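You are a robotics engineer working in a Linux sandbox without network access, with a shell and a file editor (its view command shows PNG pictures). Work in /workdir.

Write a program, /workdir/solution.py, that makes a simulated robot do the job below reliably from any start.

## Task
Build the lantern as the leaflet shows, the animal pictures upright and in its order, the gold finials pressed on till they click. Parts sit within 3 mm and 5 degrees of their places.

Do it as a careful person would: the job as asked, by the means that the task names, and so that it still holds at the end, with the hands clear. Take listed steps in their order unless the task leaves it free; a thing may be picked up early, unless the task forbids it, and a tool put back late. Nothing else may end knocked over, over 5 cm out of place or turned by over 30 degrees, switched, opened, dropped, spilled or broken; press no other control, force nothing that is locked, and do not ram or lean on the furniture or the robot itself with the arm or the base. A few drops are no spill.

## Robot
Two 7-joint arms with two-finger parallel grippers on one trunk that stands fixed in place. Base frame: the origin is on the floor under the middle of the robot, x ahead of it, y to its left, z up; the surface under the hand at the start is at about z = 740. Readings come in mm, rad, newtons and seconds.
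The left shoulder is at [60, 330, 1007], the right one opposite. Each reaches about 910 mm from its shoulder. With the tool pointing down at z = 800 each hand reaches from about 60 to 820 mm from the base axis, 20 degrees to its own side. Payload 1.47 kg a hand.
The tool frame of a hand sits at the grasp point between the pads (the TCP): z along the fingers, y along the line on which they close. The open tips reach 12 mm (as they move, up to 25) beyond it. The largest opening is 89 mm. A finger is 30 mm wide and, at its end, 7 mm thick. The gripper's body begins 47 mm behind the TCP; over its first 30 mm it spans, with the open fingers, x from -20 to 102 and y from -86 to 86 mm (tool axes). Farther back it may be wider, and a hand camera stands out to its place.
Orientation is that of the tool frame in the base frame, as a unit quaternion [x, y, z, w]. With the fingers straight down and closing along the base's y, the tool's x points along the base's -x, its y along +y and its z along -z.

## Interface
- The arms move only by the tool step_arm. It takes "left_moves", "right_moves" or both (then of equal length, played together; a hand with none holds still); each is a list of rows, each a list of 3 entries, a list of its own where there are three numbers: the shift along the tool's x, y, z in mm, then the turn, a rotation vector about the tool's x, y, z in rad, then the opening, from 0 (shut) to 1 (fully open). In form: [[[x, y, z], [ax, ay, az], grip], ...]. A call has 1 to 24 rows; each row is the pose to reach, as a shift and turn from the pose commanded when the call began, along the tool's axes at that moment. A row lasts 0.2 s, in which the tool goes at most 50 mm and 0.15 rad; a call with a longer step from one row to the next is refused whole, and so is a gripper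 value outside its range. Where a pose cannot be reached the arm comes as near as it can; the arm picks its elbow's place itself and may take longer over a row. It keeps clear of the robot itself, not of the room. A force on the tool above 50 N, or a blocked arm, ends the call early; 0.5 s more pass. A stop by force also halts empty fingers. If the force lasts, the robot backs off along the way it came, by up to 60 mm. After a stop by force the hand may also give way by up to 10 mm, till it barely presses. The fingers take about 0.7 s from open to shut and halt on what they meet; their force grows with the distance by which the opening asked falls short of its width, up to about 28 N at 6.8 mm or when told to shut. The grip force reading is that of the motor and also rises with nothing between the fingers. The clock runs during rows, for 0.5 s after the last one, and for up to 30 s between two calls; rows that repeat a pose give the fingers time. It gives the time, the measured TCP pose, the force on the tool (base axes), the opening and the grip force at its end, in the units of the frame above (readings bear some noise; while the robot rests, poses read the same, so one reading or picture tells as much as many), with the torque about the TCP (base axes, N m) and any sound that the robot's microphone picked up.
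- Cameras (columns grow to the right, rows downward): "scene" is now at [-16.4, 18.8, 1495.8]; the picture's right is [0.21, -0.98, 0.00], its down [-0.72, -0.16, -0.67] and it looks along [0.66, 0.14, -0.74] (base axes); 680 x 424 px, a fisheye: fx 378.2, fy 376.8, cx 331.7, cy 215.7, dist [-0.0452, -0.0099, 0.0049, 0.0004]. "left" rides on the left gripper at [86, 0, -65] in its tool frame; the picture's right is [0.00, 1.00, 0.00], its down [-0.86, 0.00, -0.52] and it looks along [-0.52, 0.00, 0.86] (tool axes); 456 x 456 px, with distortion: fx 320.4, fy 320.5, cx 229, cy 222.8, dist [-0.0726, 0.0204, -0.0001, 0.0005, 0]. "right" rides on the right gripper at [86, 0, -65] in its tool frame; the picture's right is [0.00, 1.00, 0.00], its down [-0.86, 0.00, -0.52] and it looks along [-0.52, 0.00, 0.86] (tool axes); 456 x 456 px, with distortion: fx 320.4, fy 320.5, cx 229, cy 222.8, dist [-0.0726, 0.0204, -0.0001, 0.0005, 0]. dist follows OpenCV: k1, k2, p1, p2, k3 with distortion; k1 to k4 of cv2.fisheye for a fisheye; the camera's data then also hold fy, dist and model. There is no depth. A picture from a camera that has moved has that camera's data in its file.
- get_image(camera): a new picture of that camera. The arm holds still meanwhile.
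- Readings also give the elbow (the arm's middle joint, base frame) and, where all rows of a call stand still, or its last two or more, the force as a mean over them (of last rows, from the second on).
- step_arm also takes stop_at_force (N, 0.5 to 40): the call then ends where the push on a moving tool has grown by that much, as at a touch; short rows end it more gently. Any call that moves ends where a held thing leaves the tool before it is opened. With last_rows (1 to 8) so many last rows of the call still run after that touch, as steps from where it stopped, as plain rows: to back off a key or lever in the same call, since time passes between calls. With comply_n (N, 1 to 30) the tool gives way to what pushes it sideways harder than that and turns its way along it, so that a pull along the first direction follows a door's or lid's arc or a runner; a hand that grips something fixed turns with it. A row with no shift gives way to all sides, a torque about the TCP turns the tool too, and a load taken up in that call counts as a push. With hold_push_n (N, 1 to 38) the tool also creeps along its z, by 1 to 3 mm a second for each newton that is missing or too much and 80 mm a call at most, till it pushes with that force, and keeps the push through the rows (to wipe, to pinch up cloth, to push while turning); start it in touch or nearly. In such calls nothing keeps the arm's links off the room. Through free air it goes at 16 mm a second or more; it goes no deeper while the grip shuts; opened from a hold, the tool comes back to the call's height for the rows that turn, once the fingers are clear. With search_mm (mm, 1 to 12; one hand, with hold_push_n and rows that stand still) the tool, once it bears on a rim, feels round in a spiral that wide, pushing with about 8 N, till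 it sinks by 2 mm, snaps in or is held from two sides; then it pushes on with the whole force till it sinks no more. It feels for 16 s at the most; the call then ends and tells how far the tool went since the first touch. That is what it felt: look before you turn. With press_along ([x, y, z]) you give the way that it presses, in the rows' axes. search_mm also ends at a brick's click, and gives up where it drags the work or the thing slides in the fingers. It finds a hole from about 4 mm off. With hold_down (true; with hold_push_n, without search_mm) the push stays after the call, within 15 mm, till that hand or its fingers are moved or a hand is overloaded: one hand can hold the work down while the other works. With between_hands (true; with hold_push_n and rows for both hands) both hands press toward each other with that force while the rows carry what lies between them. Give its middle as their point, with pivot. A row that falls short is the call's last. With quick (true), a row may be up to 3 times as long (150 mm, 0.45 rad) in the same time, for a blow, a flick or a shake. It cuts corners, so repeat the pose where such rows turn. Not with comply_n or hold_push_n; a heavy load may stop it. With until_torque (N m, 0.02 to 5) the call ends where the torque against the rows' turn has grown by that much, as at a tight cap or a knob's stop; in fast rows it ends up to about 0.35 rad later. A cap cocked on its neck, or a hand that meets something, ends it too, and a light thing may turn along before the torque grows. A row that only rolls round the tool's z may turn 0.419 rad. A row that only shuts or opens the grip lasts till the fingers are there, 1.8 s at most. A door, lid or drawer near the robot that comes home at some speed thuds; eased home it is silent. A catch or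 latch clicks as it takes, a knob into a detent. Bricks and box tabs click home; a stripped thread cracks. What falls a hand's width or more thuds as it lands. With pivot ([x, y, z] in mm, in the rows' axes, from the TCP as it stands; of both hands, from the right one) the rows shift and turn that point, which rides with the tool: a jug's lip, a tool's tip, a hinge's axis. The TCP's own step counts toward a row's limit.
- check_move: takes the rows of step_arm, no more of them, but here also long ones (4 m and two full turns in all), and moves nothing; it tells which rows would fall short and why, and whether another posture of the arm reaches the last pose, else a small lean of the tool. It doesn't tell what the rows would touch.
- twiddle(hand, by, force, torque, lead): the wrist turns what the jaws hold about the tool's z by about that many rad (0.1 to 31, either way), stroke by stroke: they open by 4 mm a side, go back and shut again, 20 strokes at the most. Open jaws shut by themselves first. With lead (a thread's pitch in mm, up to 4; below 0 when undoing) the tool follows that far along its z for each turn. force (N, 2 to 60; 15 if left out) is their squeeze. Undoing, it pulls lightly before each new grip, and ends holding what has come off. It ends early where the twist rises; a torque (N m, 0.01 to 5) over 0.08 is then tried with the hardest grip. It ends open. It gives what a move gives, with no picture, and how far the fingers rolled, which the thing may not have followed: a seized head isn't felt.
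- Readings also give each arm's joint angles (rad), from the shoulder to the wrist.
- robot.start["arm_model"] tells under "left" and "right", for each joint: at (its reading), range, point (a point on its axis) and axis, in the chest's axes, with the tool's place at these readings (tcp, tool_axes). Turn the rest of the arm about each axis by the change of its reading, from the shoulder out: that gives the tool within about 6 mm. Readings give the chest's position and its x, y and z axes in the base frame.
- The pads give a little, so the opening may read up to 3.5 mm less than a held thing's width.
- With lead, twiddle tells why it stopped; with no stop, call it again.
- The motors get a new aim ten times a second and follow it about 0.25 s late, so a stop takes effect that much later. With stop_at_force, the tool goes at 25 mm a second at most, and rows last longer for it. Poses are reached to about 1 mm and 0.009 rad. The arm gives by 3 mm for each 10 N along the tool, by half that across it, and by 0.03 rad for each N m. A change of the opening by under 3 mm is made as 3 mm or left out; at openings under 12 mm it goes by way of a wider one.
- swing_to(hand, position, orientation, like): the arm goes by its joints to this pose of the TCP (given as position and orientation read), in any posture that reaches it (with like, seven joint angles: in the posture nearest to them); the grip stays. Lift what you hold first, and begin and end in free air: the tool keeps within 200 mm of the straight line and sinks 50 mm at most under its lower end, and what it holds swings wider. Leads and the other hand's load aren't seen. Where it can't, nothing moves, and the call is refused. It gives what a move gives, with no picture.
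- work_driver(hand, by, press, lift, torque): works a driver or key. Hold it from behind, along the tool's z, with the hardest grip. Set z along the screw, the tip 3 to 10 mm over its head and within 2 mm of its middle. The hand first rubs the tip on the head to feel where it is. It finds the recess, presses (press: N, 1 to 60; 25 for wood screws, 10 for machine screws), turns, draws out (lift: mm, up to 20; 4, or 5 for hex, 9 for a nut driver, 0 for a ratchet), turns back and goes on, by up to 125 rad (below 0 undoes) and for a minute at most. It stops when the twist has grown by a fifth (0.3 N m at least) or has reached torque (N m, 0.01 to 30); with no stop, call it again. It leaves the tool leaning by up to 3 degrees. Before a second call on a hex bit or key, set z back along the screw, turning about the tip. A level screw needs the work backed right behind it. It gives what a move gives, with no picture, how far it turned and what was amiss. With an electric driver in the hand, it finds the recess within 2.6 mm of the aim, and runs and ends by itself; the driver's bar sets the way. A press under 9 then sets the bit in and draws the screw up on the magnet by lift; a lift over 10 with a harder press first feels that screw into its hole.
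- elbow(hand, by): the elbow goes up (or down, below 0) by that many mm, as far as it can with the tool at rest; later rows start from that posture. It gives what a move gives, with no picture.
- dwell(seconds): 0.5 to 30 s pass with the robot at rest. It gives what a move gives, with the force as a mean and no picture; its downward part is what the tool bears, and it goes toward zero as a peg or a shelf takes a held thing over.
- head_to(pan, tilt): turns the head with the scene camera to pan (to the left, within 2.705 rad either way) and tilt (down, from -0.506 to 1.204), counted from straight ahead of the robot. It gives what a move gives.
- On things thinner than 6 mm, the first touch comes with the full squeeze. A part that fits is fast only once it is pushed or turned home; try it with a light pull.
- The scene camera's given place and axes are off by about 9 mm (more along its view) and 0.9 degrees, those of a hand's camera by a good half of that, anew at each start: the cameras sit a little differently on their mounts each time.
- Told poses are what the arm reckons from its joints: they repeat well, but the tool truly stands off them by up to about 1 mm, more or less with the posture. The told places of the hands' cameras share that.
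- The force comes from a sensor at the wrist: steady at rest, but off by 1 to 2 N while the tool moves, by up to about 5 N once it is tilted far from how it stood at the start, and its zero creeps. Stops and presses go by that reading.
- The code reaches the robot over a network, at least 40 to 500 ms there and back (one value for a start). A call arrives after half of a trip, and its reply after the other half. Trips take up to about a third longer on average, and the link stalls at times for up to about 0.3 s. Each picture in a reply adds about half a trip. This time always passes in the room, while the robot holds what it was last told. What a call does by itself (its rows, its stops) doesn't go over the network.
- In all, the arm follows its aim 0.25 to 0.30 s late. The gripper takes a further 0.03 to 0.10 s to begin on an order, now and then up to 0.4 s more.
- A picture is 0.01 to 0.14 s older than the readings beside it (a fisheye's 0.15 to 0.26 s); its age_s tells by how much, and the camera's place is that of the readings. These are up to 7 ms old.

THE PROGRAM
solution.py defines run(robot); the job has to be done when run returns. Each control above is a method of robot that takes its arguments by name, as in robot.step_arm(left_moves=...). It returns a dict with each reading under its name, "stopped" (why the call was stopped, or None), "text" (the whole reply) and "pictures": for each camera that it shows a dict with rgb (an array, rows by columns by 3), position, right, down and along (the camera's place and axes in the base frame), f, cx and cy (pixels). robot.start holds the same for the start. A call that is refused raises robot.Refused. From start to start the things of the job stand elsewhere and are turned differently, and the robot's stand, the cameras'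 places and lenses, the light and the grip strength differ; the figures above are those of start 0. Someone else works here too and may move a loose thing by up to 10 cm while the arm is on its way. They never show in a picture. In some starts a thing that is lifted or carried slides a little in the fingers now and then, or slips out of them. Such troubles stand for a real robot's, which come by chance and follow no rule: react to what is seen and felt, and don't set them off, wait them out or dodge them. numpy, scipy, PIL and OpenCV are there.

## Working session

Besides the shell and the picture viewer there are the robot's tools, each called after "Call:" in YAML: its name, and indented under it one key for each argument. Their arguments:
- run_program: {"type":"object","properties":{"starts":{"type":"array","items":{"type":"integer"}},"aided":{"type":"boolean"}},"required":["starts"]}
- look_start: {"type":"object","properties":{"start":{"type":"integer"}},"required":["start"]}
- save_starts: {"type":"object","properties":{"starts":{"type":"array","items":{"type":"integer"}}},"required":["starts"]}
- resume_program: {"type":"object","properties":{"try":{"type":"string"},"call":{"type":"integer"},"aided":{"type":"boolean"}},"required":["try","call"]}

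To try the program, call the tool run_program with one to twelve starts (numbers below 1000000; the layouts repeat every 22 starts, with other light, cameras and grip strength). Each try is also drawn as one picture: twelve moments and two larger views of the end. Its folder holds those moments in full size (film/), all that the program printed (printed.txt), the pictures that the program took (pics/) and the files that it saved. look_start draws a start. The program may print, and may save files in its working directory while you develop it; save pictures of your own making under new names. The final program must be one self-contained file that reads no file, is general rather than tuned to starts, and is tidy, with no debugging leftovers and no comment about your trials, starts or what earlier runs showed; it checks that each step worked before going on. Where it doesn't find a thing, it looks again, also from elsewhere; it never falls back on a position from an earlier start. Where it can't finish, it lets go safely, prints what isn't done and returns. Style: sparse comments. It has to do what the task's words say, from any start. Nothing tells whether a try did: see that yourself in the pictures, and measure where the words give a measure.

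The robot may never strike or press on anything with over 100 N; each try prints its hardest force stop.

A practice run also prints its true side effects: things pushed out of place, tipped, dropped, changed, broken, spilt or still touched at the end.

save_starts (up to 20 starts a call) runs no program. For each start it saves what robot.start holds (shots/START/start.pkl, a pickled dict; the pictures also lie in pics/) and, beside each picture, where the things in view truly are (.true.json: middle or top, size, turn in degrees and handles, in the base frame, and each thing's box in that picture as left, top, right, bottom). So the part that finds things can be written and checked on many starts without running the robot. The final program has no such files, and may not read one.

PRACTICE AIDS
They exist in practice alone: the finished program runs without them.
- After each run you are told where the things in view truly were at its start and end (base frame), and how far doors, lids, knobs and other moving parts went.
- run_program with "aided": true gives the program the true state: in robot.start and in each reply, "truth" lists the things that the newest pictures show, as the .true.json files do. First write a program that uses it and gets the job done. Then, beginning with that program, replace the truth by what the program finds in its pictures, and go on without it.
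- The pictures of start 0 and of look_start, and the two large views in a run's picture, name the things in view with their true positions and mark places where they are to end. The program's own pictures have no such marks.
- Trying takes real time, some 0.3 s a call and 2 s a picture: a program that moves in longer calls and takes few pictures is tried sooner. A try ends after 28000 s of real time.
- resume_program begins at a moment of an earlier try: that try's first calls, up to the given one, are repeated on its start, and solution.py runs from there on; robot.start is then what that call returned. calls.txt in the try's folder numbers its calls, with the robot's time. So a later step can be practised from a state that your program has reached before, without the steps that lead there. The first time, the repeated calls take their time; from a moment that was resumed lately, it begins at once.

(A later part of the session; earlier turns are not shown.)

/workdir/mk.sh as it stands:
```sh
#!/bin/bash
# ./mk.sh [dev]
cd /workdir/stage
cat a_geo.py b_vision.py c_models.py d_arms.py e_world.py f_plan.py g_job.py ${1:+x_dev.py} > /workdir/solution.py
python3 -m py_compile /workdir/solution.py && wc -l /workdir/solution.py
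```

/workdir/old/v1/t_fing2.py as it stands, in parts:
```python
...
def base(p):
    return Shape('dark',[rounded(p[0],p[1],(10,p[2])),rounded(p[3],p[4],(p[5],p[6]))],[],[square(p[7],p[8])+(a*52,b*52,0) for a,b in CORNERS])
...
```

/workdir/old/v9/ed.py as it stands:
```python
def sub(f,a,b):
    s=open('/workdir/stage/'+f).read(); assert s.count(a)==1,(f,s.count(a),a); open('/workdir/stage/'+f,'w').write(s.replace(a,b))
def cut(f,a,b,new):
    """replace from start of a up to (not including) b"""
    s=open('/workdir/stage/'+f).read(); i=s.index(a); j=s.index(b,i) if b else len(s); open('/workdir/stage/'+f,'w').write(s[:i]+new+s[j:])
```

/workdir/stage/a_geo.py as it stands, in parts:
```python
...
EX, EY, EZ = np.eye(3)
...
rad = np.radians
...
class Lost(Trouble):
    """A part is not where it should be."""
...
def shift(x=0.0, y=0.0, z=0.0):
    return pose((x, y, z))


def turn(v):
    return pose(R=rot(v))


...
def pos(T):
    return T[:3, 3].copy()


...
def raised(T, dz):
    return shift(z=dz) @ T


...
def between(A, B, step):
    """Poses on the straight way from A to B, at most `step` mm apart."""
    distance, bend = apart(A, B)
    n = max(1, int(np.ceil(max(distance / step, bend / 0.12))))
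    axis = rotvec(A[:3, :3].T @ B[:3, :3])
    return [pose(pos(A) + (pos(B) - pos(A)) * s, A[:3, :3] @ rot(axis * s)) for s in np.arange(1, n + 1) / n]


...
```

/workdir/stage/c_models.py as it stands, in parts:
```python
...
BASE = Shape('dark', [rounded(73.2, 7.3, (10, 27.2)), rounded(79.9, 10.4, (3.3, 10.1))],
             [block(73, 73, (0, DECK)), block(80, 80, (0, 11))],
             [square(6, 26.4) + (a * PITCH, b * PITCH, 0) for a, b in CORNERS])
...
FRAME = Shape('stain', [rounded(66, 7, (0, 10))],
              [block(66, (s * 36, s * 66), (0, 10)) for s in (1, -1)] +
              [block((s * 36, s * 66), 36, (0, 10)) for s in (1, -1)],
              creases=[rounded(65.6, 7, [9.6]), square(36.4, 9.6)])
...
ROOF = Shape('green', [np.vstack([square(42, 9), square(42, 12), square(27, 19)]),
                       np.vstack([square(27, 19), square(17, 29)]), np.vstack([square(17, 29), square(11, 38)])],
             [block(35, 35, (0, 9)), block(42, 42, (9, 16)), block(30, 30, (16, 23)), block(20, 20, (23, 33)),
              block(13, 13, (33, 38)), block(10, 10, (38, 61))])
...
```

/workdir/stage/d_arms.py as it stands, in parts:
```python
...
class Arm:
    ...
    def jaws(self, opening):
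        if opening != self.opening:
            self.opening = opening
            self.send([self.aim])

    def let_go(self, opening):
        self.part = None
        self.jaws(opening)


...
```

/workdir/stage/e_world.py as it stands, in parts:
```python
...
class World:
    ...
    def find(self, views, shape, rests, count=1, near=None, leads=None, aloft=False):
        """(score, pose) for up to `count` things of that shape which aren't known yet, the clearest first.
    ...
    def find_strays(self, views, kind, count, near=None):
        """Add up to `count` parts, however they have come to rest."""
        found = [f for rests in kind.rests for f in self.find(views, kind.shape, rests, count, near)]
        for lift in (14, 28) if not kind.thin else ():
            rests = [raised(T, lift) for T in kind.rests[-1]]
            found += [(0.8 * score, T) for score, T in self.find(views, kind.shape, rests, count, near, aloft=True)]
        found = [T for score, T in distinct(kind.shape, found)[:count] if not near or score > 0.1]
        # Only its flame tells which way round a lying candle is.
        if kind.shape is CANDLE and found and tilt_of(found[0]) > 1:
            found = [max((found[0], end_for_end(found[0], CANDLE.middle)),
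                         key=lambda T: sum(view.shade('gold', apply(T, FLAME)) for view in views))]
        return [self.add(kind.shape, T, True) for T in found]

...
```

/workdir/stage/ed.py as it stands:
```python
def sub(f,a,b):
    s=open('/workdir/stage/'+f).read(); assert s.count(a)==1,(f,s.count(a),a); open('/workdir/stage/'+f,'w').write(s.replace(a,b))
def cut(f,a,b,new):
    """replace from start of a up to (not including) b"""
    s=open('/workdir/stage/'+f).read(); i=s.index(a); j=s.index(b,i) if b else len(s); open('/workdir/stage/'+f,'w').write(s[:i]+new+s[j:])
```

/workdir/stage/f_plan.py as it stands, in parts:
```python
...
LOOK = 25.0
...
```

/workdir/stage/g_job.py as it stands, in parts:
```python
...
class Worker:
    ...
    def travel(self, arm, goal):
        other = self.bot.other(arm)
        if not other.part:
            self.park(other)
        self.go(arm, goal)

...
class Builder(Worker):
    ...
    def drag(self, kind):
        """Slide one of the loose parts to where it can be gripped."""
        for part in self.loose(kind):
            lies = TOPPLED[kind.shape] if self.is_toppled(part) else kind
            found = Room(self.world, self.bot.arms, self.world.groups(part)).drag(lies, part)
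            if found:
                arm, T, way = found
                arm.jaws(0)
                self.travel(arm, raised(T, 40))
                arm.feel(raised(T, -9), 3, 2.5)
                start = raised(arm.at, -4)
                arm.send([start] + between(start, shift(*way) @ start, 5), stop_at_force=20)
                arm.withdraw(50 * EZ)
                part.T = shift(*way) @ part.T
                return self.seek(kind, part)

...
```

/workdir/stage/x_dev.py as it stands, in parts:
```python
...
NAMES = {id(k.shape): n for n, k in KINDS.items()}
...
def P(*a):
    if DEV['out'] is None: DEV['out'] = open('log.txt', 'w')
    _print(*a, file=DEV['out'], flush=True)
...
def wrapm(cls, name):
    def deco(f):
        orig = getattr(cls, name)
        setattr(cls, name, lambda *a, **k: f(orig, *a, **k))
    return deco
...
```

```bash
cd /workdir; for r in 033 037 038 039 051 052 058 059; do for d in runs/${r}_start*; do echo "$(basename $d): $(grep -E 'astray|slipped|giving up' $d/printed.txt | sort | uniq -c | awk '{$1=$1};1' | sed 's/: it went astray//' | tr '\n' ';' | cut -c1-150)"; done; done | grep -v ': $'
```

```text
033_start2204: 1 rail;
033_start2205: 1 frame;1 giving up: the right arm fell 101 mm short;
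033_start2206: 1 candle;
037_start4409: 1 finial;
037_start4411: 1 giving up: no grip reaches it;
037_start4414: 7 bear;1 cat;1 giving up;
037_start4416: 1 rail;
037_start4419: 1 rail;
038_start4400: 1 finial;1 rail;
038_start4412: 1 finial;
038_start4417: 1 giving up: the left camera does not show the base clearly;
038_start4420: 2 finial;1 giving up: out of reach for the left arm;1 rail;
038_start4421: 1 giving up: it does not go in;
039_start6604: 1 giving up;10 rabbit;
039_start6607: 1 finial;1 rail;
039_start6608: 1 rabbit;1 rail;
039_start6609: 5 finial;
039_start6620: 1 bear;1 candle;
051_start8802: 1 giving up: no grip can stand it up;
051_start8803: 12 finial;1 giving up: the finial does not stay in its place;2 rail;
051_start8805: 1 rabbit;
051_start8810: 1 finial;
051_start8811: 1 cat;
052_start8803: 1 giving up: no grip can stand it up;1 post;
052_start8812: 1 giving up: it lies otherwise than it seemed;1 post;
052_start8815: 12 bear;1 giving up: the fingers missed it;1 it slipped out over its place;
052_start8816: 1 giving up: no grip reaches it;1 rail;
052_start8819: 1 roof;
052_start8821: 1 rail;
058_start11000: 1 cat;
058_start11002: 1 finial;2 rail;
058_start11004: 1 rabbit;1 roof;
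058_start11005: 1 finial;
058_start11006: 1 rail;
058_start11007: 1 cat;
058_start11010: 1 finial;1 frame;
059_start11012: 1 candle;1 frame;1 rail;
059_start11013: 3 frame;1 giving up: no grip reaches it;
059_start11020: 1 candle;
059_start13200: 1 rail;
059_start13201: 1 candle;
```

```bash
cd /workdir; python3 - <<'EOF'
from PIL import Image
W = Image.new('RGB', (1280, 1200))
for k, r in enumerate(['037_start4414', '039_start6604', '052_start8815']):
    im = Image.open('runs/%s/film.png' % r).convert('RGB')
    W.paste(im.crop((0, 600, 1280, 1000)), (0, 400 * k))
W.save('/tmp/m2.png')
EOF
cat stage/emb2.py; cat stage/x_dev.py; cat mkr.sh; cat stage/stop.py; cat stage/rp.py
```

```text
"""python3 emb2.py run:look ... : writes x_resume.py; resume at the printed call"""
import pickle,glob,sys,numpy as np
out=[]
for key in sys.argv[1:]:
    run,i=key.split(':'); i=int(i)
    L=pickle.load(open(glob.glob('/workdir/runs/%s*/looks.pkl'%run)[0],'rb')); e=L[i]
    cams={}
    for f in L[:i+1]: cams[f['cam']]=dict(fix=f['camera']['fix'].tolist(),wood=np.array(f['camera']['wood']).tolist())
    homes={}
    for k,h in enumerate(e['held']):
        if h is not None:
            j=i
            while h in L[j]['held']: j-=1
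            homes[h]=L[j]['things'][h][1].tolist()
    out.append(dict(key=key,q=np.array(e['q']).tolist(),cams=cams,table=np.array(e['table']).tolist(),held=e['held'],homes=homes,
        things=[(n,T.tolist(),None if p is None else p.tolist()) for n,T,p in e['things']],n=e['n']-1))
    print(key,'resume at call',e['n']-1)
am=[l for l in open('x_state.py') if l.startswith('ARM_MODEL')][0]
open('x_resume.py','w').write('\n\n'+am+'SAVED = '+repr(out)+'''
def restore(s):
    q = np.array([a.q for a in s.bot.arms]); st = min(SAVED, key=lambda e: np.abs(np.array(e['q']) - q).max())
    shapes = {n: (KINDS[n].shape if n in KINDS else globals()[n]) for n in NAMES.values()}
    P('RESTORE', st['key'], np.abs(np.array(st['q']) - q).max()); DEV['n'] = st['n']
    for n, c in st['cams'].items(): s.cameras[n].fix, s.cameras[n].wood = np.array(c['fix']), np.array(c['wood'])
    s.world.low, s.world.high = np.array(st['table']); s.unexplored = []
    for n, T, place in st['things']:
        t = s.world.add(shapes[n], np.array(T), n in KINDS and place is None and tilt_of(np.array(T)) > 1)
        if n == 'BASE': s.base = t
        if place is not None: s.built[t] = np.array(place)
    for a, h in zip(s.bot.arms, st['held']):
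        if h is not None:
            a.part = s.world.things[h]; a.grip = inv(a.part.T) @ a.at; a.width = a.gap; a.opening = 0; a.part.home = np.array(st['homes'][h])
Worker.survey = restore
_run2 = run
def run(robot):
    robot.start.setdefault('arm_model', ARM_MODEL)
    _run2(robot)
''')


# ---- development logging
import pickle, time, traceback
np.set_printoptions(precision=1, suppress=True, linewidth=200)
NAMES = {id(k.shape): n for n, k in KINDS.items()}
NAMES.update({id(globals()[n]): n for n in ('BASE', 'PROP', 'LEAFLET', 'CARTON', 'PAD', 'RACK', 'STAND', 'REST', 'POST_ROW')})
DEV = dict(n=0, truth=[], looks=[], t0=time.time(), depth=0, out=None, pics=0)
def P(*a):
    if DEV['out'] is None: DEV['out'] = open('log.txt', 'w')
    _print(*a, file=DEV['out'], flush=True)
import builtins
_print = builtins.print
def print(*a):
    P('!!', *a); _print(*a)
def wrapm(cls, name):
    def deco(f):
        orig = getattr(cls, name)
        setattr(cls, name, lambda *a, **k: f(orig, *a, **k))
    return deco
def err(shape, T):
    key = NAMES[id(shape)]; m = apply(T, shape.middle)
    c = [t for t in DEV['truth'] if key in t['name'] and 'stand' not in t['name'] and 'rack' not in t['name'] and 'rest' not in t['name']]
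    if not c: return ''
    t = min(c, key=lambda t: norm(np.array(t['centre']) - m))
    return 'ERR %s' % (m - t['centre'] + (0, 0, 13 * (key == 'candle')))
class Spy:
    def __init__(s, robot): s.r = robot; s.start = robot.start; s.Refused = robot.Refused
    def __getattr__(s, name):
        def call(**kw):
            DEV['n'] += 1
            try: r = getattr(s.r, name)(**kw)
            except s.Refused as e: P(' REFUSED', name, e); raise
            if name == 'get_image':
                t = r.get('truth'); DEV['truth'] = (t['things'] if isinstance(t, dict) else t) or []; DEV['pic'] = r['pictures'][kw['camera']]
            elif name not in ('dwell', 'head_to') or 'heard' in r['text']:
                h = 'right' if 'right_moves' in kw or kw.get('hand') == 'right' else 'left'
                rows = kw.get(h + '_moves', [])
                extra = ' | '.join(l for l in r['text'].split('\n') if l and not l.startswith(('left', 'right', 'time_s', 'chest', 'head')))[:200]
                st = r['stopped'] or ''
                P('  ', DEV['n'], name[:5], h[0], len(rows), kw.get('stop_at_force', ''), 't%.0f' % r['time_s'], np.array(r[h + '_position']), 'F', np.array(r[h + '_force']),
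                  'g', r[h + '_finger_gap'], 'STOP' if 'force on the tool changed' in st else st, '' if st and 'heard' not in extra else extra)
            return r
        return call
@wrapm(Worker, 'look')
def _(orig, s, arm=None):
    v = orig(s, arm)
    pic = dict(DEV['pic']); pic['rgb'] = cv2.imencode('.png', np.ascontiguousarray(pic['rgb']))[1]
    DEV['looks'].append(dict(n=DEV['n'], cam=arm.name if arm else 'scene', pic=pic, told=v.told, hands=v.hands, camera=dict(v.camera.__dict__), truth=DEV['truth'],
        things=[(NAMES[id(t.shape)], t.T.copy(), s.built.get(t)) for t in s.world.things], table=(s.world.low, s.world.high),
        held=[s.world.things.index(a.part) if a.part else None for a in s.bot.arms], q=[a.q for a in s.bot.arms]))
    P(' look', len(DEV['looks']) - 1, arm.name if arm else 'scene', 'call', DEV['n'])
    return v
@wrapm(World, 'find')
def _(orig, s, views, shape, *a, **k):
    DEV['depth'] += 1; r = orig(s, views, shape, *a, **k); DEV['depth'] -= 1
    P(' find', NAMES[id(shape)], [('%.2f' % sc, *np.round(pos(T)[:2]).astype(int).tolist()) for sc, T in r])
    return r
@wrapm(World, 'fit')
def _(orig, s, views, shape, starts, *a, **k):
    f, T = orig(s, views, shape, starts, *a, **k)
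    if not DEV['depth']:
        import sys
        D = inv(starts[0]) @ T
        P(' FIT', sys._getframe(2).f_code.co_name, NAMES[id(shape)], '%.2f %d' % (f.score, f.count), 'moved', apply(T, shape.middle) - apply(starts[0], shape.middle),
          'deg', np.degrees(rotvec(D[:3, :3])), err(shape, T))
    return f, T
_Fit = Fit
class Fit(_Fit):
    def __init__(s, *a, **k):
        _Fit.__init__(s, *a, **k); DEV['fit'] = s
@wrapm(Worker, 'measure_lantern')
def _(orig, s, view, *a):
    try: return orig(s, view, *a)
    finally:
        f = DEV['fit']; P(' LANTERN %.2f %d' % (f.score, f.count), f.x[:3], '%.2f deg' % np.degrees(f.x[3]), '->', pos(s.base.T)[:2], '%.2f' % np.degrees(yaw_of(s.base.T)))
@wrapm(Worker, 'has_slid')
def _(orig, s, arm, height, ledge):
    DEV['ev'] = []; r = orig(s, arm, height, ledge); P(' SLID', r, np.array(DEV['ev']), err(arm.part.shape, arm.part.T)); return r
@wrapm(Sight, 'evidence')
def _(orig, s, *a):
    r = orig(s, *a); DEV.setdefault('ev', []).append(r.max()); return r
@wrapm(Worker, 'calibrate')
def _(orig, s, arm, views):
    try: return orig(s, arm, views)
    finally:
        f = DEV['fit']; P(' CAL', arm.name, '%.2f %d' % (f.score, f.count), f.x[:3], np.degrees(f.x[3:6]).round(2).tolist(),
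          'base', pos(s.base.T)[:2], 'z %.2f yaw %.2f' % (f.x[8], np.degrees(yaw_of(s.base.T))))
@wrapm(World, 'find_table')
def _(orig, s, v):
    orig(s, v); P(' table', s.low, s.high)
@wrapm(Builder, 'lower')
def _(orig, s, arm, goal, height, force, *a):
    r = orig(s, arm, goal, height, force, *a); P(' LOWER', NAMES[id(arm.part.shape)], 'from %.0f short %.1f' % (height, r), 'off', pos(arm.part.T)[:2] - pos(goal)[:2]); return r
@wrapm(Builder, 'bearing_end')
def _(orig, s, arm):
    m = arm.moment; r = orig(s, arm); P(' END', r, (arm.moment - m).round(2).tolist()); return r
@wrapm(Guess, 'missed')
def _(orig, s, offset, end):
    orig(s, offset, end); P(' MISSED', offset, 'next', s.best())
@wrapm(Builder, 'press')
def _(orig, s, part, *a):
    c = s.bot.clicks; r = orig(s, part, *a); P(' PRESS', NAMES[id(part.shape)], r[0].name, 'height %.1f clicks' % r[1], s.bot.clicks - c); return r
@wrapm(Builder, 'shows')
def _(orig, s, part, *a):
    r = orig(s, part, *a)
    if not r: P(' NOT SHOWN')
    return r
_plan = plan
def plan(world, arms, kind, parts, places):
    t = time.time(); part, holds = _plan(world, arms, kind, parts, places)
    P('PLAN', NAMES[id(kind.shape)], pos(part.T)[:2].round(), '->', pos(holds[-1].T)[:2].round(), ['%s%d:%.1f' % (h.arm.name[0], ([g[1] is h.grip for g in kind.grips] + [True]).index(True), h.cost) for h in holds],
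      '%.0fs' % (time.time() - t), 'call', DEV['n'], 'real %.0f' % (time.time() - DEV['t0']))
    return part, holds
@wrapm(Builder, 'build')
def _(orig, s):
    try: return orig(s)
    except Trouble: raise
    except Exception: P(traceback.format_exc()); _print('EXCEPTION'); raise
@wrapm(Builder, 'stand_up')
def _(orig, s, kind, part):
    P('!! stand up', NAMES[id(kind.shape)], part.middle); return orig(s, kind, part)
_run = run
def run(robot):
    DEV.update(n=0, truth=[], looks=[], t0=time.time(), depth=0, out=None)
    try: _run(Spy(robot))
    except Exception: P(traceback.format_exc()); _print('EXCEPTION')
    finally:
        P('END real %.0f calls %d' % (time.time() - DEV['t0'], DEV['n'])); pickle.dump(DEV['looks'], open('looks.pkl', 'wb'))
#!/bin/bash
cd /workdir/stage
cat a_geo.py b_vision.py c_models.py d_arms.py e_world.py f_plan.py g_job.py x_dev.py x_resume.py $@ > /workdir/solution.py
python3 -m py_compile /workdir/solution.py && wc -l /workdir/solution.py


@wrapm(Builder, 'secure')
def _(orig, s, *a):
    orig(s, *a); DEV['done'] = DEV.get('done', 0) + 1
    if DEV['done'] >= globals().get('STOP_AFTER', 1): DEV['done'] = 0; raise KeyboardInterrupt
@wrapm(Builder, 'build')
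def _(orig, s):
    try: orig(s)
    except KeyboardInterrupt: P('STOPPED EARLY')
import pickle,glob,sys,os,json
import numpy as np
sys.path.insert(0,'/workdir')
from montage import mont
D=os.path.dirname(os.path.abspath(__file__))
for f in ('a_geo.py','b_vision.py','c_models.py','d_arms.py','e_world.py','f_plan.py','g_job.py'):
    exec(compile(open(D+'/'+f).read(),f,'exec'))
np.set_printoptions(precision=1,suppress=True,linewidth=170)
NAMES={id(k.shape):n for n,k in KINDS.items()}; NAMES.update({id(globals()[n]):n for n in('BASE','PROP','LEAFLET','CARTON','PAD','RACK','STAND','REST')})
SHAPES={n:(KINDS[n].shape if n in KINDS else globals()[n]) for n in NAMES.values()}
_st=pickle.load(open('/workdir/shots/0/start.pkl','rb'))
class FakeRobot: start=_st
@lru_cache(8)
def looks(run): return pickle.load(open(glob.glob('/workdir/runs/%s*/looks.pkl'%run)[0],'rb'))
def state(run,i):
    """(worker, view, arm) as at look i"""
    e=looks(run)[i]; w=Builder(FakeRobot()); cam=Camera(); cam.__dict__.update(e['camera'])
    pic=dict(e['pic']); pic['rgb']=cv2.imdecode(pic['rgb'],1)
    w.world.low,w.world.high=e['table']; w.unexplored=[]
    for n,T,place in e['things']:
        t=w.world.add(SHAPES[n],T.copy())
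        if n=='BASE': w.base=t
        if place is not None: w.built[t]=place
    for a,h,(blocks,at),q in zip(w.bot.arms,e['held'],e['hands'],e['q']):
        a.at=a.aim=at; a.q=q; a.gap=a.opening=2*blocks[0][0][1]-2.8*(h is not None and int(run[:3])>22)
        if h is not None: a.part=w.world.things[h]; a.grip=inv(a.part.T)@at
    hands=[(finger_blocks(a.gap+2.8*bool(a.part))+BODY*(a.name!=e['cam']),a.at) for a in w.bot.arms]
    v=View(pic,e['told'],cam,hands); v.truth=e['truth']
    return w,v,{a.name:a for a in w.bot.arms}.get(e['cam'])
def truth(v,shape,T):
    key=NAMES[id(shape)]; m=apply(T,shape.middle)
    c=[t for t in v.truth if key in t['name']]
    return min(c,key=lambda t:norm(np.array(t['centre'])-m)) if c else None
def bgr(view,gamma=0.7): return (255*(np.clip(view.rgb[...,::-1],0,255)/255)**gamma).astype(np.uint8).copy()
def upright(view,im): return im if view.fisheye else im[::-1,::-1].copy()
def draw(sights,Ts,zoom=3,pad=20,crop=True,reach=3,chan=False):
    view=sights[0].view; im=bgr(view)
    if chan: im=cv2.cvtColor(np.uint8(np.clip(view.channel(sights[0].shape.colour)*170,0,255)),cv2.COLOR_GRAY2BGR)
    im=cv2.resize(im,None,fx=zoom,fy=zoom,interpolation=cv2.INTER_CUBIC); alluv=[np.zeros((0,2))]
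    for s,T in zip(sights,Ts):
        M=inv(view.T)@T; s.measure(M,reach)
        if not len(s.points): continue
        uv=view.pixels(apply(M,s.points)); r=s.errors(M); alluv.append(uv)
        for p,d,w in zip(uv,r,s.weight):
            c=(0,255,0) if abs(d)<0.6 and w>0.1 else (0,255,255) if abs(d)<1.2 and w>0.1 else (255,0,255) if w>0.1 else (255,128,0)
            cv2.circle(im,tuple(np.rint((p+0.5)*zoom-0.5).astype(int)),0 if zoom<2 else 1,c,-1)
    uv=np.vstack(alluv)
    if crop and len(uv):
        a=np.maximum((uv.min(0)-pad)*zoom,0).astype(int); b=((uv.max(0)+pad)*zoom).astype(int)
        im=im[a[1]:b[1],a[0]:b[0]]
    return upright(view,im)
def wire(v,groups,im=None,zoom=1,col=(0,255,0)):
    im=cv2.resize(bgr(v),None,fx=zoom,fy=zoom,interpolation=cv2.INTER_CUBIC) if im is None else im
    for blocks,T in groups:
        for b in blocks:
            C=apply(inv(v.T)@T,corners(b))
            for i in range(8):
                for k in (1,2,4):
                    if not i&k:
                        P=C[i]+(C[i|k]-C[i])*np.linspace(0,1,12)[:,None]; P=P[(P[:,2]>5)&(np.hypot(P[:,0],P[:,1])<(1.2 if not v.fisheye else 3)*P[:,2])]
                        if len(P)>1: cv2.polylines(im,[np.rint((v.pixels(P)+0.5)*zoom-0.5).astype(np.int32)],False,col,1)
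    return im
def row(ims,out='/workdir/pics/t.png'):
    h=max(i.shape[0] for i in ims); cv2.imwrite(out,np.hstack([cv2.copyMakeBorder(i,0,h-i.shape[0],0,4,0) for i in ims]))
def grid(run,idx,cols=6,size=300,out='/workdir/pics/t.png'):
    ims=[]
    for i in idx:
        w,v,a=state(run,i); im=upright(v,bgr(v)); ims.append(cv2.resize(im,(size,size*im.shape[0]//im.shape[1]),interpolation=cv2.INTER_AREA))
    mont(ims,out,cols,labels=list(idx))
FITS=[]; _Fit=Fit
class Fit(_Fit):
    def __init__(s,*a,**k): _Fit.__init__(s,*a,**k); FITS.append(s)
```

View /tmp/m2.png

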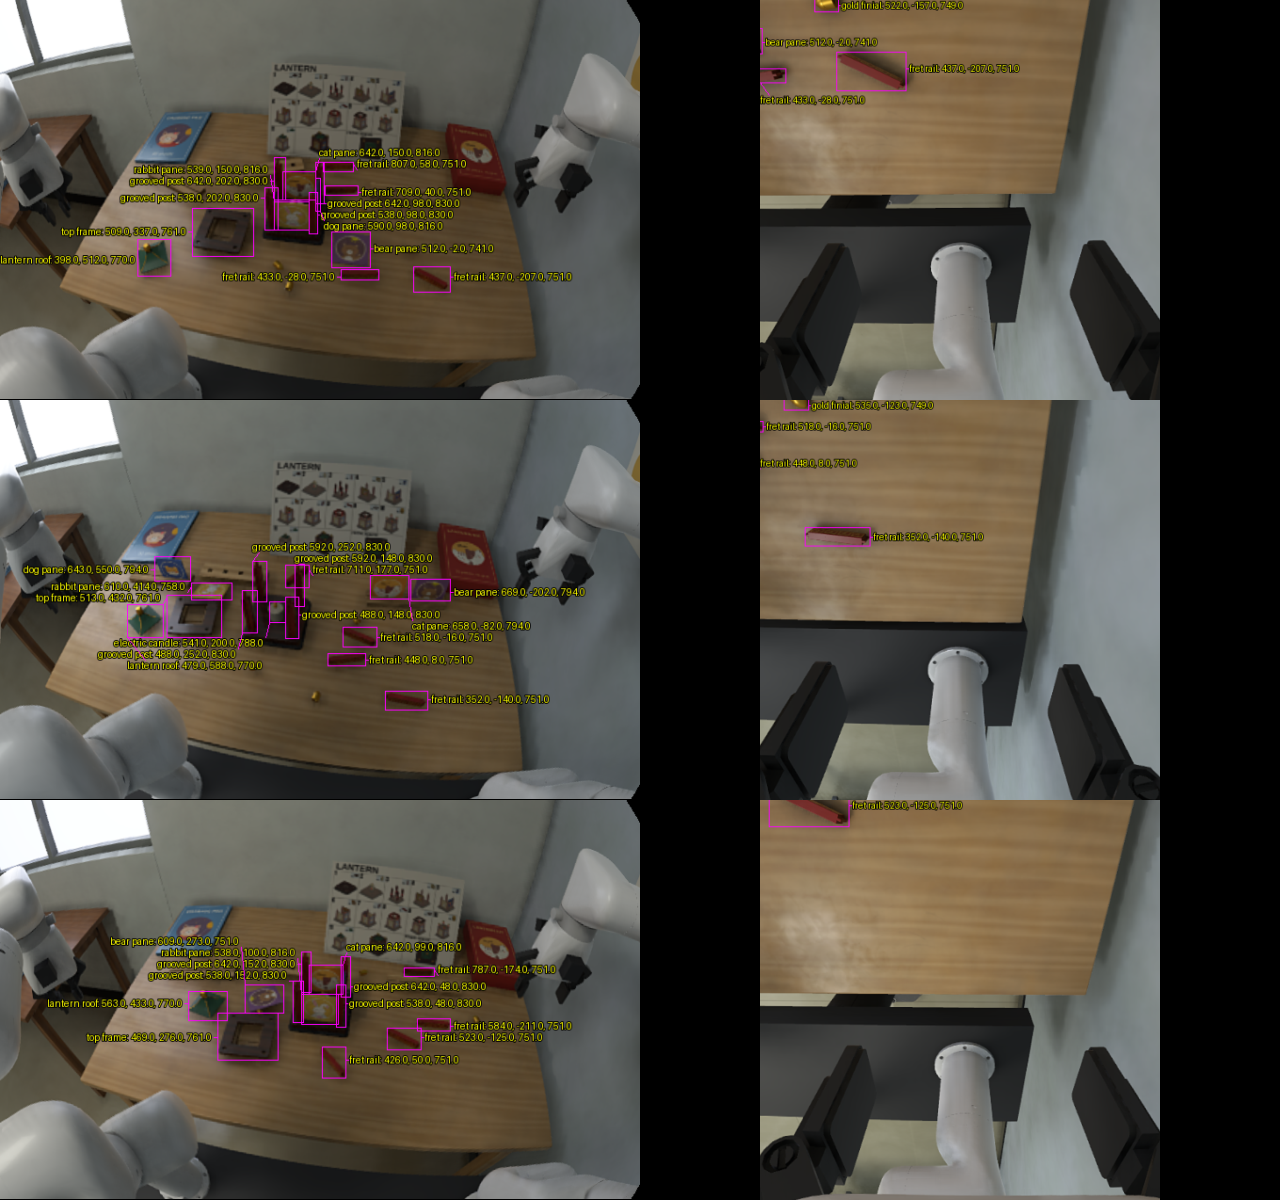

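```bash
cd /workdir/stage && mkdir -p ../old/v9c && cp [a-g]_*.py x_dev.py ../old/v9c/ && cat > /tmp/e_top.py <<'EOF'
from ed import *
sub('e_world.py', """        for lift in (14, 28) if not kind.thin else ():
            rests = [raised(T, lift) for T in kind.rests[-1]]
            found += [(0.8 * score, T) for score, T in self.find(views, kind.shape, rests, count, near, aloft=True)]
""", """        perches = [(lift, near) for lift in (14, 28) if not kind.thin]
        if kind.shape in (FRAME, ROOF):
            perches += [(lift, (pos(t.T), 110)) for lift in (148, 165) for t in self.things if t.shape is BASE]
        for lift, area in perches:
            rests = [raised(T, lift) for T in kind.rests[-1]]
            found += [(0.8 * score, T) for score, T in self.find(views, kind.shape, rests, count, area, aloft=True)]
""")
sub('g_job.py', "between(start, shift(*way) @ start, 5), stop_at_force=20)", "between(start, shift(*way) @ start, 7), stop_at_force=20)")
EOF
PYTHONPATH=. python3 /tmp/e_top.py; cd /workdir; for s in 11001 11003 11008 11009; do echo == $s; grep -A22 -E '^PLAN (frame|roof)' runs/058_start$s/log.txt | grep -E 'PLAN| look|LOWER' | cut -c1-120; done
```

```text
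== 11001
PLAN frame [476. 315.] -> [540.  99.] ['l1:1.8', 'l1:0.0'] 0s call 369 real 960
 look 62 left call 374
 look 63 left call 383
 LOWER frame from 38 short -0.1 off [ 0.6 -0.6]
 look 64 left call 390
PLAN roof [542. 542.] -> [540.  99.] ['l0:0.0', 'l0:0.0'] 0s call 539 real 1438
 look 78 left call 543
 look 79 left call 551
 LOWER roof from 25 short 0.9 off [ 1.4 -1.4]
 look 80 left call 558
== 11003
PLAN frame [476. 297.] -> [540. 100.] ['l1:1.8', 'l1:0.0'] 0s call 368 real 992
 look 61 left call 372
 look 62 left call 381
 LOWER frame from 38 short 0.1 off [ 0.1 -0.1]
 look 63 left call 388
PLAN roof [457. 465.] -> [540. 100.] ['l0:0.0', 'l0:0.0'] 0s call 588 real 1600
 look 80 left call 594
 look 81 left call 603
 LOWER roof from 25 short 0.5 off [-0.6 -0.5]
== 11008
PLAN frame [527. 349.] -> [540. 150.] ['l1:1.8', 'l1:0.0'] 0s call 370 real 973
 look 61 left call 377
 look 62 left call 386
 LOWER frame from 38 short 0.3 off [ 0.8 -0.4]
PLAN roof [507. 515.] -> [539. 149.] ['l0:0.0', 'l0:0.0'] 0s call 594 real 1611
 look 81 left call 598
 look 82 left call 606
 LOWER roof from 25 short 0.7 off [-0.5  0.2]
 look 83 left call 613
== 11009
PLAN frame [501. 364.] -> [590. 150.] ['l0:1.8', 'l0:0.0'] 0s call 426 real 1094
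 look 68 left call 430
 look 69 left call 439
 LOWER frame from 37 short -0.0 off [ 0.  -0.4]
 look 70 left call 446
PLAN roof [409. 529.] -> [589. 149.] ['l0:0.0', 'l0:0.0'] 0s call 633 real 1642
 look 88 left call 637
 look 89 left call 646
 LOWER roof from 25 short 0.8 off [ 0.9 -0.1]
 look 90 left call 653
```

```bash
cd /workdir/stage && cat > x_drop.py <<'EOF'


DROPS = {'frame': [(0, -40, 10, 0), (25, 20, 10, 10), (-12, 5, 0, 0), (-50, 0, 25, -15)],
         'roof': [(0, 20, 10, 0), (-15, -10, 5, 20), (8, 0, 0, 0), (-35, 0, 20, 0)]}
@wrapm(Builder, 'seat')
def _(orig, s, kind, arm, place):
    todo = DROPS.get(NAMES[id(kind.shape)])
    if not todo: return orig(s, kind, arm, place)
    x, y, z, a = todo.pop(0); part = arm.part
    s.travel(arm, shift(x, y, z) @ raised(s.base.T @ place @ turn(rad(a) * EZ), kind.entry + LOOK) @ arm.grip)
    P('!! DROP', x, y, z, a); arm.let_go(kind.width + 8); arm.jaws(0)
    raise Lost(part)
EOF
python3 emb2.py 058_start11001:63 058_start11001:79 && cd .. && ./mkr.sh stop.py x_drop.py
```

```text
058_start11001:63 resume at call 382
058_start11001:79 resume at call 550
2142 /workdir/solution.py
```

Call:
resume_program:
  try: "058_start11001"
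  call: 382

```text
start 11001: the program ran to its end; ended at 924 s after 112 calls; force stops 0; side effects: none; picture: runs/060_start11001/film.png
truly, at the start (base frame, mm): electric candle middle [552.0, -326.0, 778.0], turned 57.0 degrees; grooved post middle [727.0, 304.0, 828.0], turned -105.0 degrees; grooved post middle [714.0, 256.0, 828.0], turned -105.0 degrees; grooved post middle [700.0, 208.0, 828.0], turned -105.0 degrees; grooved post middle [687.0, 160.0, 828.0], turned -105.0 degrees; rabbit pane middle [640.0, 612.0, 794.0], turned -93.0 degrees; fret rail middle [464.0, -51.0, 751.0], turned -131.0 degrees; dog pane middle [634.0, 493.0, 794.0], turned -93.0 degrees; fret rail middle [580.0, -138.0, 751.0], turned -113.0 degrees; cat pane middle [667.0, -152.0, 794.0], turned -86.0 degrees; fret rail middle [751.0, -229.0, 751.0], turned -83.0 degrees; bear pane middle [675.0, -272.0, 794.0], turned -86.0 degrees; fret rail middle [722.0, 29.0, 751.0], turned 145.0 degrees; top frame middle [475.0, 315.0, 761.0], turned -125.0 degrees; lantern roof middle [542.0, 543.0, 770.0], turned -174.0 degrees; gold finial middle [369.0, -54.0, 749.0], turned 16.0 degrees
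truly, at the end (base frame, mm): electric candle middle [541.0, 100.0, 788.0], turned -90.0 degrees; grooved post middle [488.0, 48.0, 830.0], turned 180.0 degrees; grooved post middle [488.0, 152.0, 830.0], turned 180.0 degrees; grooved post middle [592.0, 48.0, 830.0], turned 180.0 degrees; grooved post middle [592.0, 152.0, 830.0], turned 180.0 degrees; rabbit pane middle [488.0, 100.0, 816.0], turned -90.0 degrees; fret rail middle [488.0, 100.0, 875.0], turned 90.0 degrees; dog pane middle [540.0, 48.0, 816.0], turned 0.0 degrees; cat pane middle [592.0, 99.0, 816.0], turned -90.0 degrees; fret rail middle [592.0, 99.0, 875.0], turned 90.0 degrees; top frame middle [540.0, 100.0, 892.0], turned 0.0 degrees; lantern roof middle [542.0, 543.0, 770.0], turned -174.0 degrees; gold finial middle [369.0, -54.0, 749.0], turned 16.0 degrees; gold finial middle [421.0, -146.0, 749.0], turned 69.0 degrees; gold finial middle [408.0, 113.0, 749.0], turned -53.0 degrees
frame: it went astray
frame: it went astray
frame: it went astray
frame: it went astray
not built in: 4 x finial, 1 x roof
```

```bash
cd /workdir; grep -vE '^   [0-9]+ (swing|step_)' runs/060_start11001/log.txt | cut -c1-170 | head -150
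```

```text
RESTORE 058_start11001:63 0.0
PLAN frame [540. 100.] -> [540.  99.] ['l2:0.0', 'l2:0.0'] 0s call 382 real 0
!! DROP 0 -40 10 0
!! frame: it went astray
 look 0 left call 391
 look 1 left call 394
 find frame [('0.05', 444, 24)]
 find frame []
 find frame []
 find frame []
 find frame [('0.55', 539, 61)]
 find frame [('0.52', 539, 61)]
PLAN frame [539.  61.] -> [540.  99.] ['l0:0.0', 'l0:0.0'] 0s call 394 real 23
 look 2 left call 398
 look 3 left call 401
 FIT refine frame 0.64 391 moved [ 1.1 -0.2  0. ] deg [ 0.  -0.2  0.7] 
 FIT refine frame 0.66 791 moved [-0.1  0.2  0. ] deg [-0.   0.1 -0.4] 
 FIT refine frame 0.83 525 moved [1.1 0.6 3.3] deg [3.  1.2 0.1] 
 FIT refine frame 0.77 891 moved [ 0.1 -0.4 -0.2] deg [-2.2  0.  -0.1] 
!! DROP 25 20 10 10
!! frame: it went astray
 look 4 left call 413
 look 5 left call 416
 find frame []
 find frame []
 find frame [('0.06', 577, 21)]
 find frame []
 find frame [('0.43', 568, 120)]
 find frame [('0.29', 568, 120)]
PLAN frame [568. 120.] -> [540.  99.] ['l0:0.6', 'l0:0.0'] 0s call 416 real 70
 look 6 left call 420
 look 7 left call 423
 FIT refine frame 0.76 435 moved [-1.  -0.1 -0. ] deg [ 0. -0. -0.] 
 FIT refine frame 0.50 632 moved [-0.2  0.   0. ] deg [ 0.  -0.  -0.5] 
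 FIT refine frame 0.83 467 moved [-1.8 -2.2 -1.1] deg [-2.2 -2.1  0.3] 
 FIT refine frame 0.75 841 moved [-0.7 -0.1 -1.4] deg [-0.5  2.3  0.1] 
!! DROP -12 5 0 0
!! frame: it went astray
 look 8 left call 435
 look 9 left call 438
 find frame [('0.06', 428, 64)]
 find frame [('0.07', 437, 68)]
 find frame [('0.08', 446, -10)]
 find frame [('0.17', 500, 80)]
 find frame [('0.56', 528, 105)]
 find frame [('0.43', 528, 105)]
PLAN frame [528. 105.] -> [540.  99.] ['l0:0.0', 'l0:0.0'] 0s call 438 real 107
 look 10 left call 442
 look 11 left call 445
 FIT refine frame 0.74 427 moved [-2.1  0.2 -0.1] deg [-0.   0.   0.1] 
 FIT refine frame 0.48 587 moved [-0.  0. -0.] deg [ 0.  -0.  -0.9] 
 FIT refine frame 0.89 503 moved [-2.3 -1.3 -0.2] deg [-2.7 -2.9  0.9] 
 FIT refine frame 0.64 784 moved [-0.5 -0.  -1.7] deg [0.  2.7 0.1] 
!! DROP -50 0 25 -15
!! frame: it went astray
 look 12 left call 456
 look 13 left call 459
 find frame [('0.09', 452, 65)]
 find frame [('0.10', 456, 69)]
 find frame []
 find frame []
 find frame [('0.53', 498, 100)]
 find frame [('0.44', 498, 100)]
PLAN frame [498. 100.] -> [540.  99.] ['l0:0.0', 'l0:0.0'] 0s call 459 real 144
 look 14 left call 463
 look 15 left call 466
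 FIT refine frame 0.73 356 moved [-0.1 -0.4 -0.2] deg [ 0.  -0.  -0.1] 
 FIT refine frame 0.62 702 moved [0.5 0.3 0. ] deg [-0.   0.1  0.4] 
 FIT refine frame 0.82 396 moved [ 1.1 -1.3  3.3] deg [-0.1 -3.4 -0.4] 
 FIT refine frame 0.69 735 moved [-0.5 -0.7 -1.5] deg [-0.4  3.   0.1] 
 look 16 left call 474
 LANTERN 0.91 242 [ 0.1 -0.1  0.2] 0.10 deg -> [539.9  99.3] 0.01
 LOWER frame from 38 short 3.5 off [ 1.2 -0.2]
 look 17 left call 482
 LANTERN 0.69 455 [-0.4  0.6 -0.1] 0.03 deg -> [539.5  99.8] 0.04
 FIT shows frame 0.83 504 moved [-0.1 -0.   0.2] deg [0.1 0.6 0. ] 
 PRESS frame left height -0.7 clicks 0
 look 18 left call 492
 LANTERN 0.80 536 [ 0.   0.4 -0. ] 0.01 deg -> [539.6 100.3] 0.04
STOPPED EARLY
!! not built in: 4 x finial, 1 x roof
END real 234 calls 494
```

Call:
resume_program:
  try: "058_start11001"
  call: 550

```text
start 11001: the program ran to its end; ended at 1222 s after 102 calls; force stops 0; side effects: none; picture: runs/061_start11001/film.png
truly, at the start (base frame, mm): electric candle middle [552.0, -326.0, 778.0], turned 57.0 degrees; grooved post middle [727.0, 304.0, 828.0], turned -105.0 degrees; grooved post middle [714.0, 256.0, 828.0], turned -105.0 degrees; grooved post middle [700.0, 208.0, 828.0], turned -105.0 degrees; grooved post middle [687.0, 160.0, 828.0], turned -105.0 degrees; rabbit pane middle [640.0, 612.0, 794.0], turned -93.0 degrees; fret rail middle [464.0, -51.0, 751.0], turned -131.0 degrees; dog pane middle [634.0, 493.0, 794.0], turned -93.0 degrees; fret rail middle [580.0, -138.0, 751.0], turned -113.0 degrees; cat pane middle [667.0, -152.0, 794.0], turned -86.0 degrees; fret rail middle [751.0, -229.0, 751.0], turned -83.0 degrees; bear pane middle [675.0, -272.0, 794.0], turned -86.0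 degrees; fret rail middle [722.0, 29.0, 751.0], turned 145.0 degrees; top frame middle [475.0, 315.0, 761.0], turned -125.0 degrees; lantern roof middle [542.0, 543.0, 770.0], turned -174.0 degrees; gold finial middle [369.0, -54.0, 749.0], turned 16.0 degrees
truly, at the end (base frame, mm): grooved post middle [488.0, 48.0, 830.0], turned -180.0 degrees; grooved post middle [488.0, 152.0, 830.0], turned -180.0 degrees; grooved post middle [592.0, 48.0, 830.0], turned 180.0 degrees; grooved post middle [592.0, 152.0, 830.0], turned 180.0 degrees; rabbit pane middle [488.0, 100.0, 816.0], turned -90.0 degrees; fret rail middle [488.0, 100.0, 875.0], turned 90.0 degrees; top frame middle [541.0, 100.0, 892.0], turned 180.0 degrees; lantern roof middle [541.0, 100.0, 920.0], turned 180.0 degrees; gold finial middle [592.0, 152.0, 910.0], turned 29.0 degrees; gold finial middle [488.0, 152.0, 910.0], turned 136.0 degrees; gold finial middle [488.0, 48.0, 910.0], turned -152.0 degrees; gold finial middle [592.0, 48.0, 910.0], turned -90.0 degrees
roof: it went astray
roof: it went astray
roof: it went astray
roof: it went astray
the lantern is built
```

```bash
cd /workdir; grep -vE '^   [0-9]+ (swing|step_)' runs/061_start11001/log.txt | cut -c1-170 | head -150
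```

```text
RESTORE 058_start11001:79 0.0
PLAN roof [540.  99.] -> [540.  99.] ['l8:0.0', 'l8:0.0'] 0s call 550 real 0
!! DROP 0 20 10 0
!! roof: it went astray
 look 0 left call 559
 look 1 left call 562
 find roof []
 find roof []
 find roof []
 find roof [('0.60', 539, 120)]
 find roof [('0.51', 539, 120)]
PLAN roof [539. 120.] -> [540.  99.] ['l0:0.0', 'l0:0.0'] 0s call 562 real 18
 look 2 left call 566
 look 3 left call 569
 FIT refine roof 0.95 427 moved [-0.3 -0.5  0.1] deg [-0.  -0.  -0.3] 
 FIT refine roof 0.92 420 moved [-0.  0.  0.] deg [0.  0.  0.2] 
 FIT refine roof 0.96 438 moved [ 0.5 -0.1  0.9] deg [ 0.4  0.3 -0.3] 
 FIT refine roof 0.93 435 moved [0.2 0.1 0.3] deg [-0.1  0.1 -0. ] 
!! DROP -15 -10 5 20
!! roof: it went astray
 look 4 left call 581
 look 5 left call 584
 find roof []
 find roof []
 find roof []
 find roof [('0.59', 527, 90)]
 find roof [('0.61', 527, 90)]
PLAN roof [527.  90.] -> [540.  99.] ['l0:0.0', 'l0:0.0'] 0s call 584 real 55
 look 6 left call 588
 look 7 left call 591
 FIT refine roof 0.90 464 moved [-0.3 -0.2  0.1] deg [ 0.   0.  -0.3] 
 FIT refine roof 0.81 423 moved [-0.1 -0.1  0. ] deg [ 0.   0.  -0.2] 
 FIT refine roof 0.93 467 moved [-0.1  0.9  0.7] deg [-2.   0.   0.3] 
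 FIT refine roof 0.91 478 moved [0.2 0.3 0.5] deg [-0.2  0.2  0.1] 
!! DROP 8 0 0 0
!! roof: it went astray
 look 8 left call 603
 look 9 left call 606
 find roof []
 find roof []
 find roof []
 find roof [('0.65', 548, 99)]
 find roof [('0.55', 548, 99)]
PLAN roof [548.  99.] -> [540.  99.] ['l0:0.0', 'l0:0.0'] 0s call 606 real 94
 look 10 left call 610
 look 11 left call 613
 FIT refine roof 0.93 431 moved [ 0.1 -0.4  0. ] deg [-0.  -0.  -0.2] 
 FIT refine roof 0.93 430 moved [0. 0. 0.] deg [0. 0. 0.] 
 FIT refine roof 0.93 427 moved [-0.3  0.1 -0.5] deg [-0.5 -0.4  0.1] 
 FIT refine roof 0.88 416 moved [0.1 0.4 1.1] deg [-0.4  0.5  0.1] 
!! DROP -35 0 20 0
!! roof: it went astray
 look 12 left call 625
 look 13 left call 628
 find roof []
 find roof []
 find roof []
 find roof [('0.57', 506, 99)]
 find roof [('0.52', 506, 99)]
PLAN roof [506.  99.] -> [540.  99.] ['l0:0.0', 'l0:0.0'] 0s call 628 real 132
 look 14 left call 632
 look 15 left call 635
 FIT refine roof 0.67 307 moved [-0.5 -0.6  0. ] deg [-0.  -0.   0.1] 
 FIT refine roof 0.67 317 moved [ 0.4 -0.3  0. ] deg [-0.  -0.   0.1] 
 FIT refine roof 0.91 441 moved [-1.   0.3  0.4] deg [ 0.4 -2.4 -0.2] 
 FIT refine roof 0.87 413 moved [0.1 0.2 0.4] deg [-0.1 -0.1 -0.2] 
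 look 16 left call 643
 LANTERN 0.71 331 [0.7 0.9 0.3] -0.34 deg -> [540.4  99.6] -0.38
 LOWER roof from 25 short 0.6 off [-0.  -0.9]
 look 17 left call 650
 LANTERN 0.91 238 [-0.  -0.3  0.2] 0.15 deg -> [540.4  99.4] -0.23
 FIT shows roof 0.94 168 moved [ 0.1 -0.2  0.4] deg [-0.1 -0.1  0. ] 
STOPPED EARLY
!! the lantern is built
END real 183 calls 652
```

```bash
cd /workdir && ./mk.sh && awk 'length>120{print FILENAME": "FNR": "length}' solution.py; python3 /tmp/unused.py; diff old/solution_v9_clean.py solution.py; mkdir -p old/v10 && cp stage/[a-g]_*.py stage/x_dev.py solution.py old/v10/; md5sum solution.py
```

```text
1969 /workdir/solution.py
unused defs ['run']
unused attrs []
[]
1059c1059,1062
<         for lift in (14, 28) if not kind.thin else ():
---
>         perches = [(lift, near) for lift in (14, 28) if not kind.thin]
>         if kind.shape in (FRAME, ROOF):
>             perches += [(lift, (pos(t.T), 110)) for lift in (148, 165) for t in self.things if t.shape is BASE]
>         for lift, area in perches:
1061c1064
<             found += [(0.8 * score, T) for score, T in self.find(views, kind.shape, rests, count, near, aloft=True)]
---
>             found += [(0.8 * score, T) for score, T in self.find(views, kind.shape, rests, count, area, aloft=True)]
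1820c1823
<                 arm.send([start] + between(start, shift(*way) @ start, 5), stop_at_force=20)
---
>                 arm.send([start] + between(start, shift(*way) @ start, 7), stop_at_force=20)
e662574589bb194f4a1448389e12e9bb  solution.py
```

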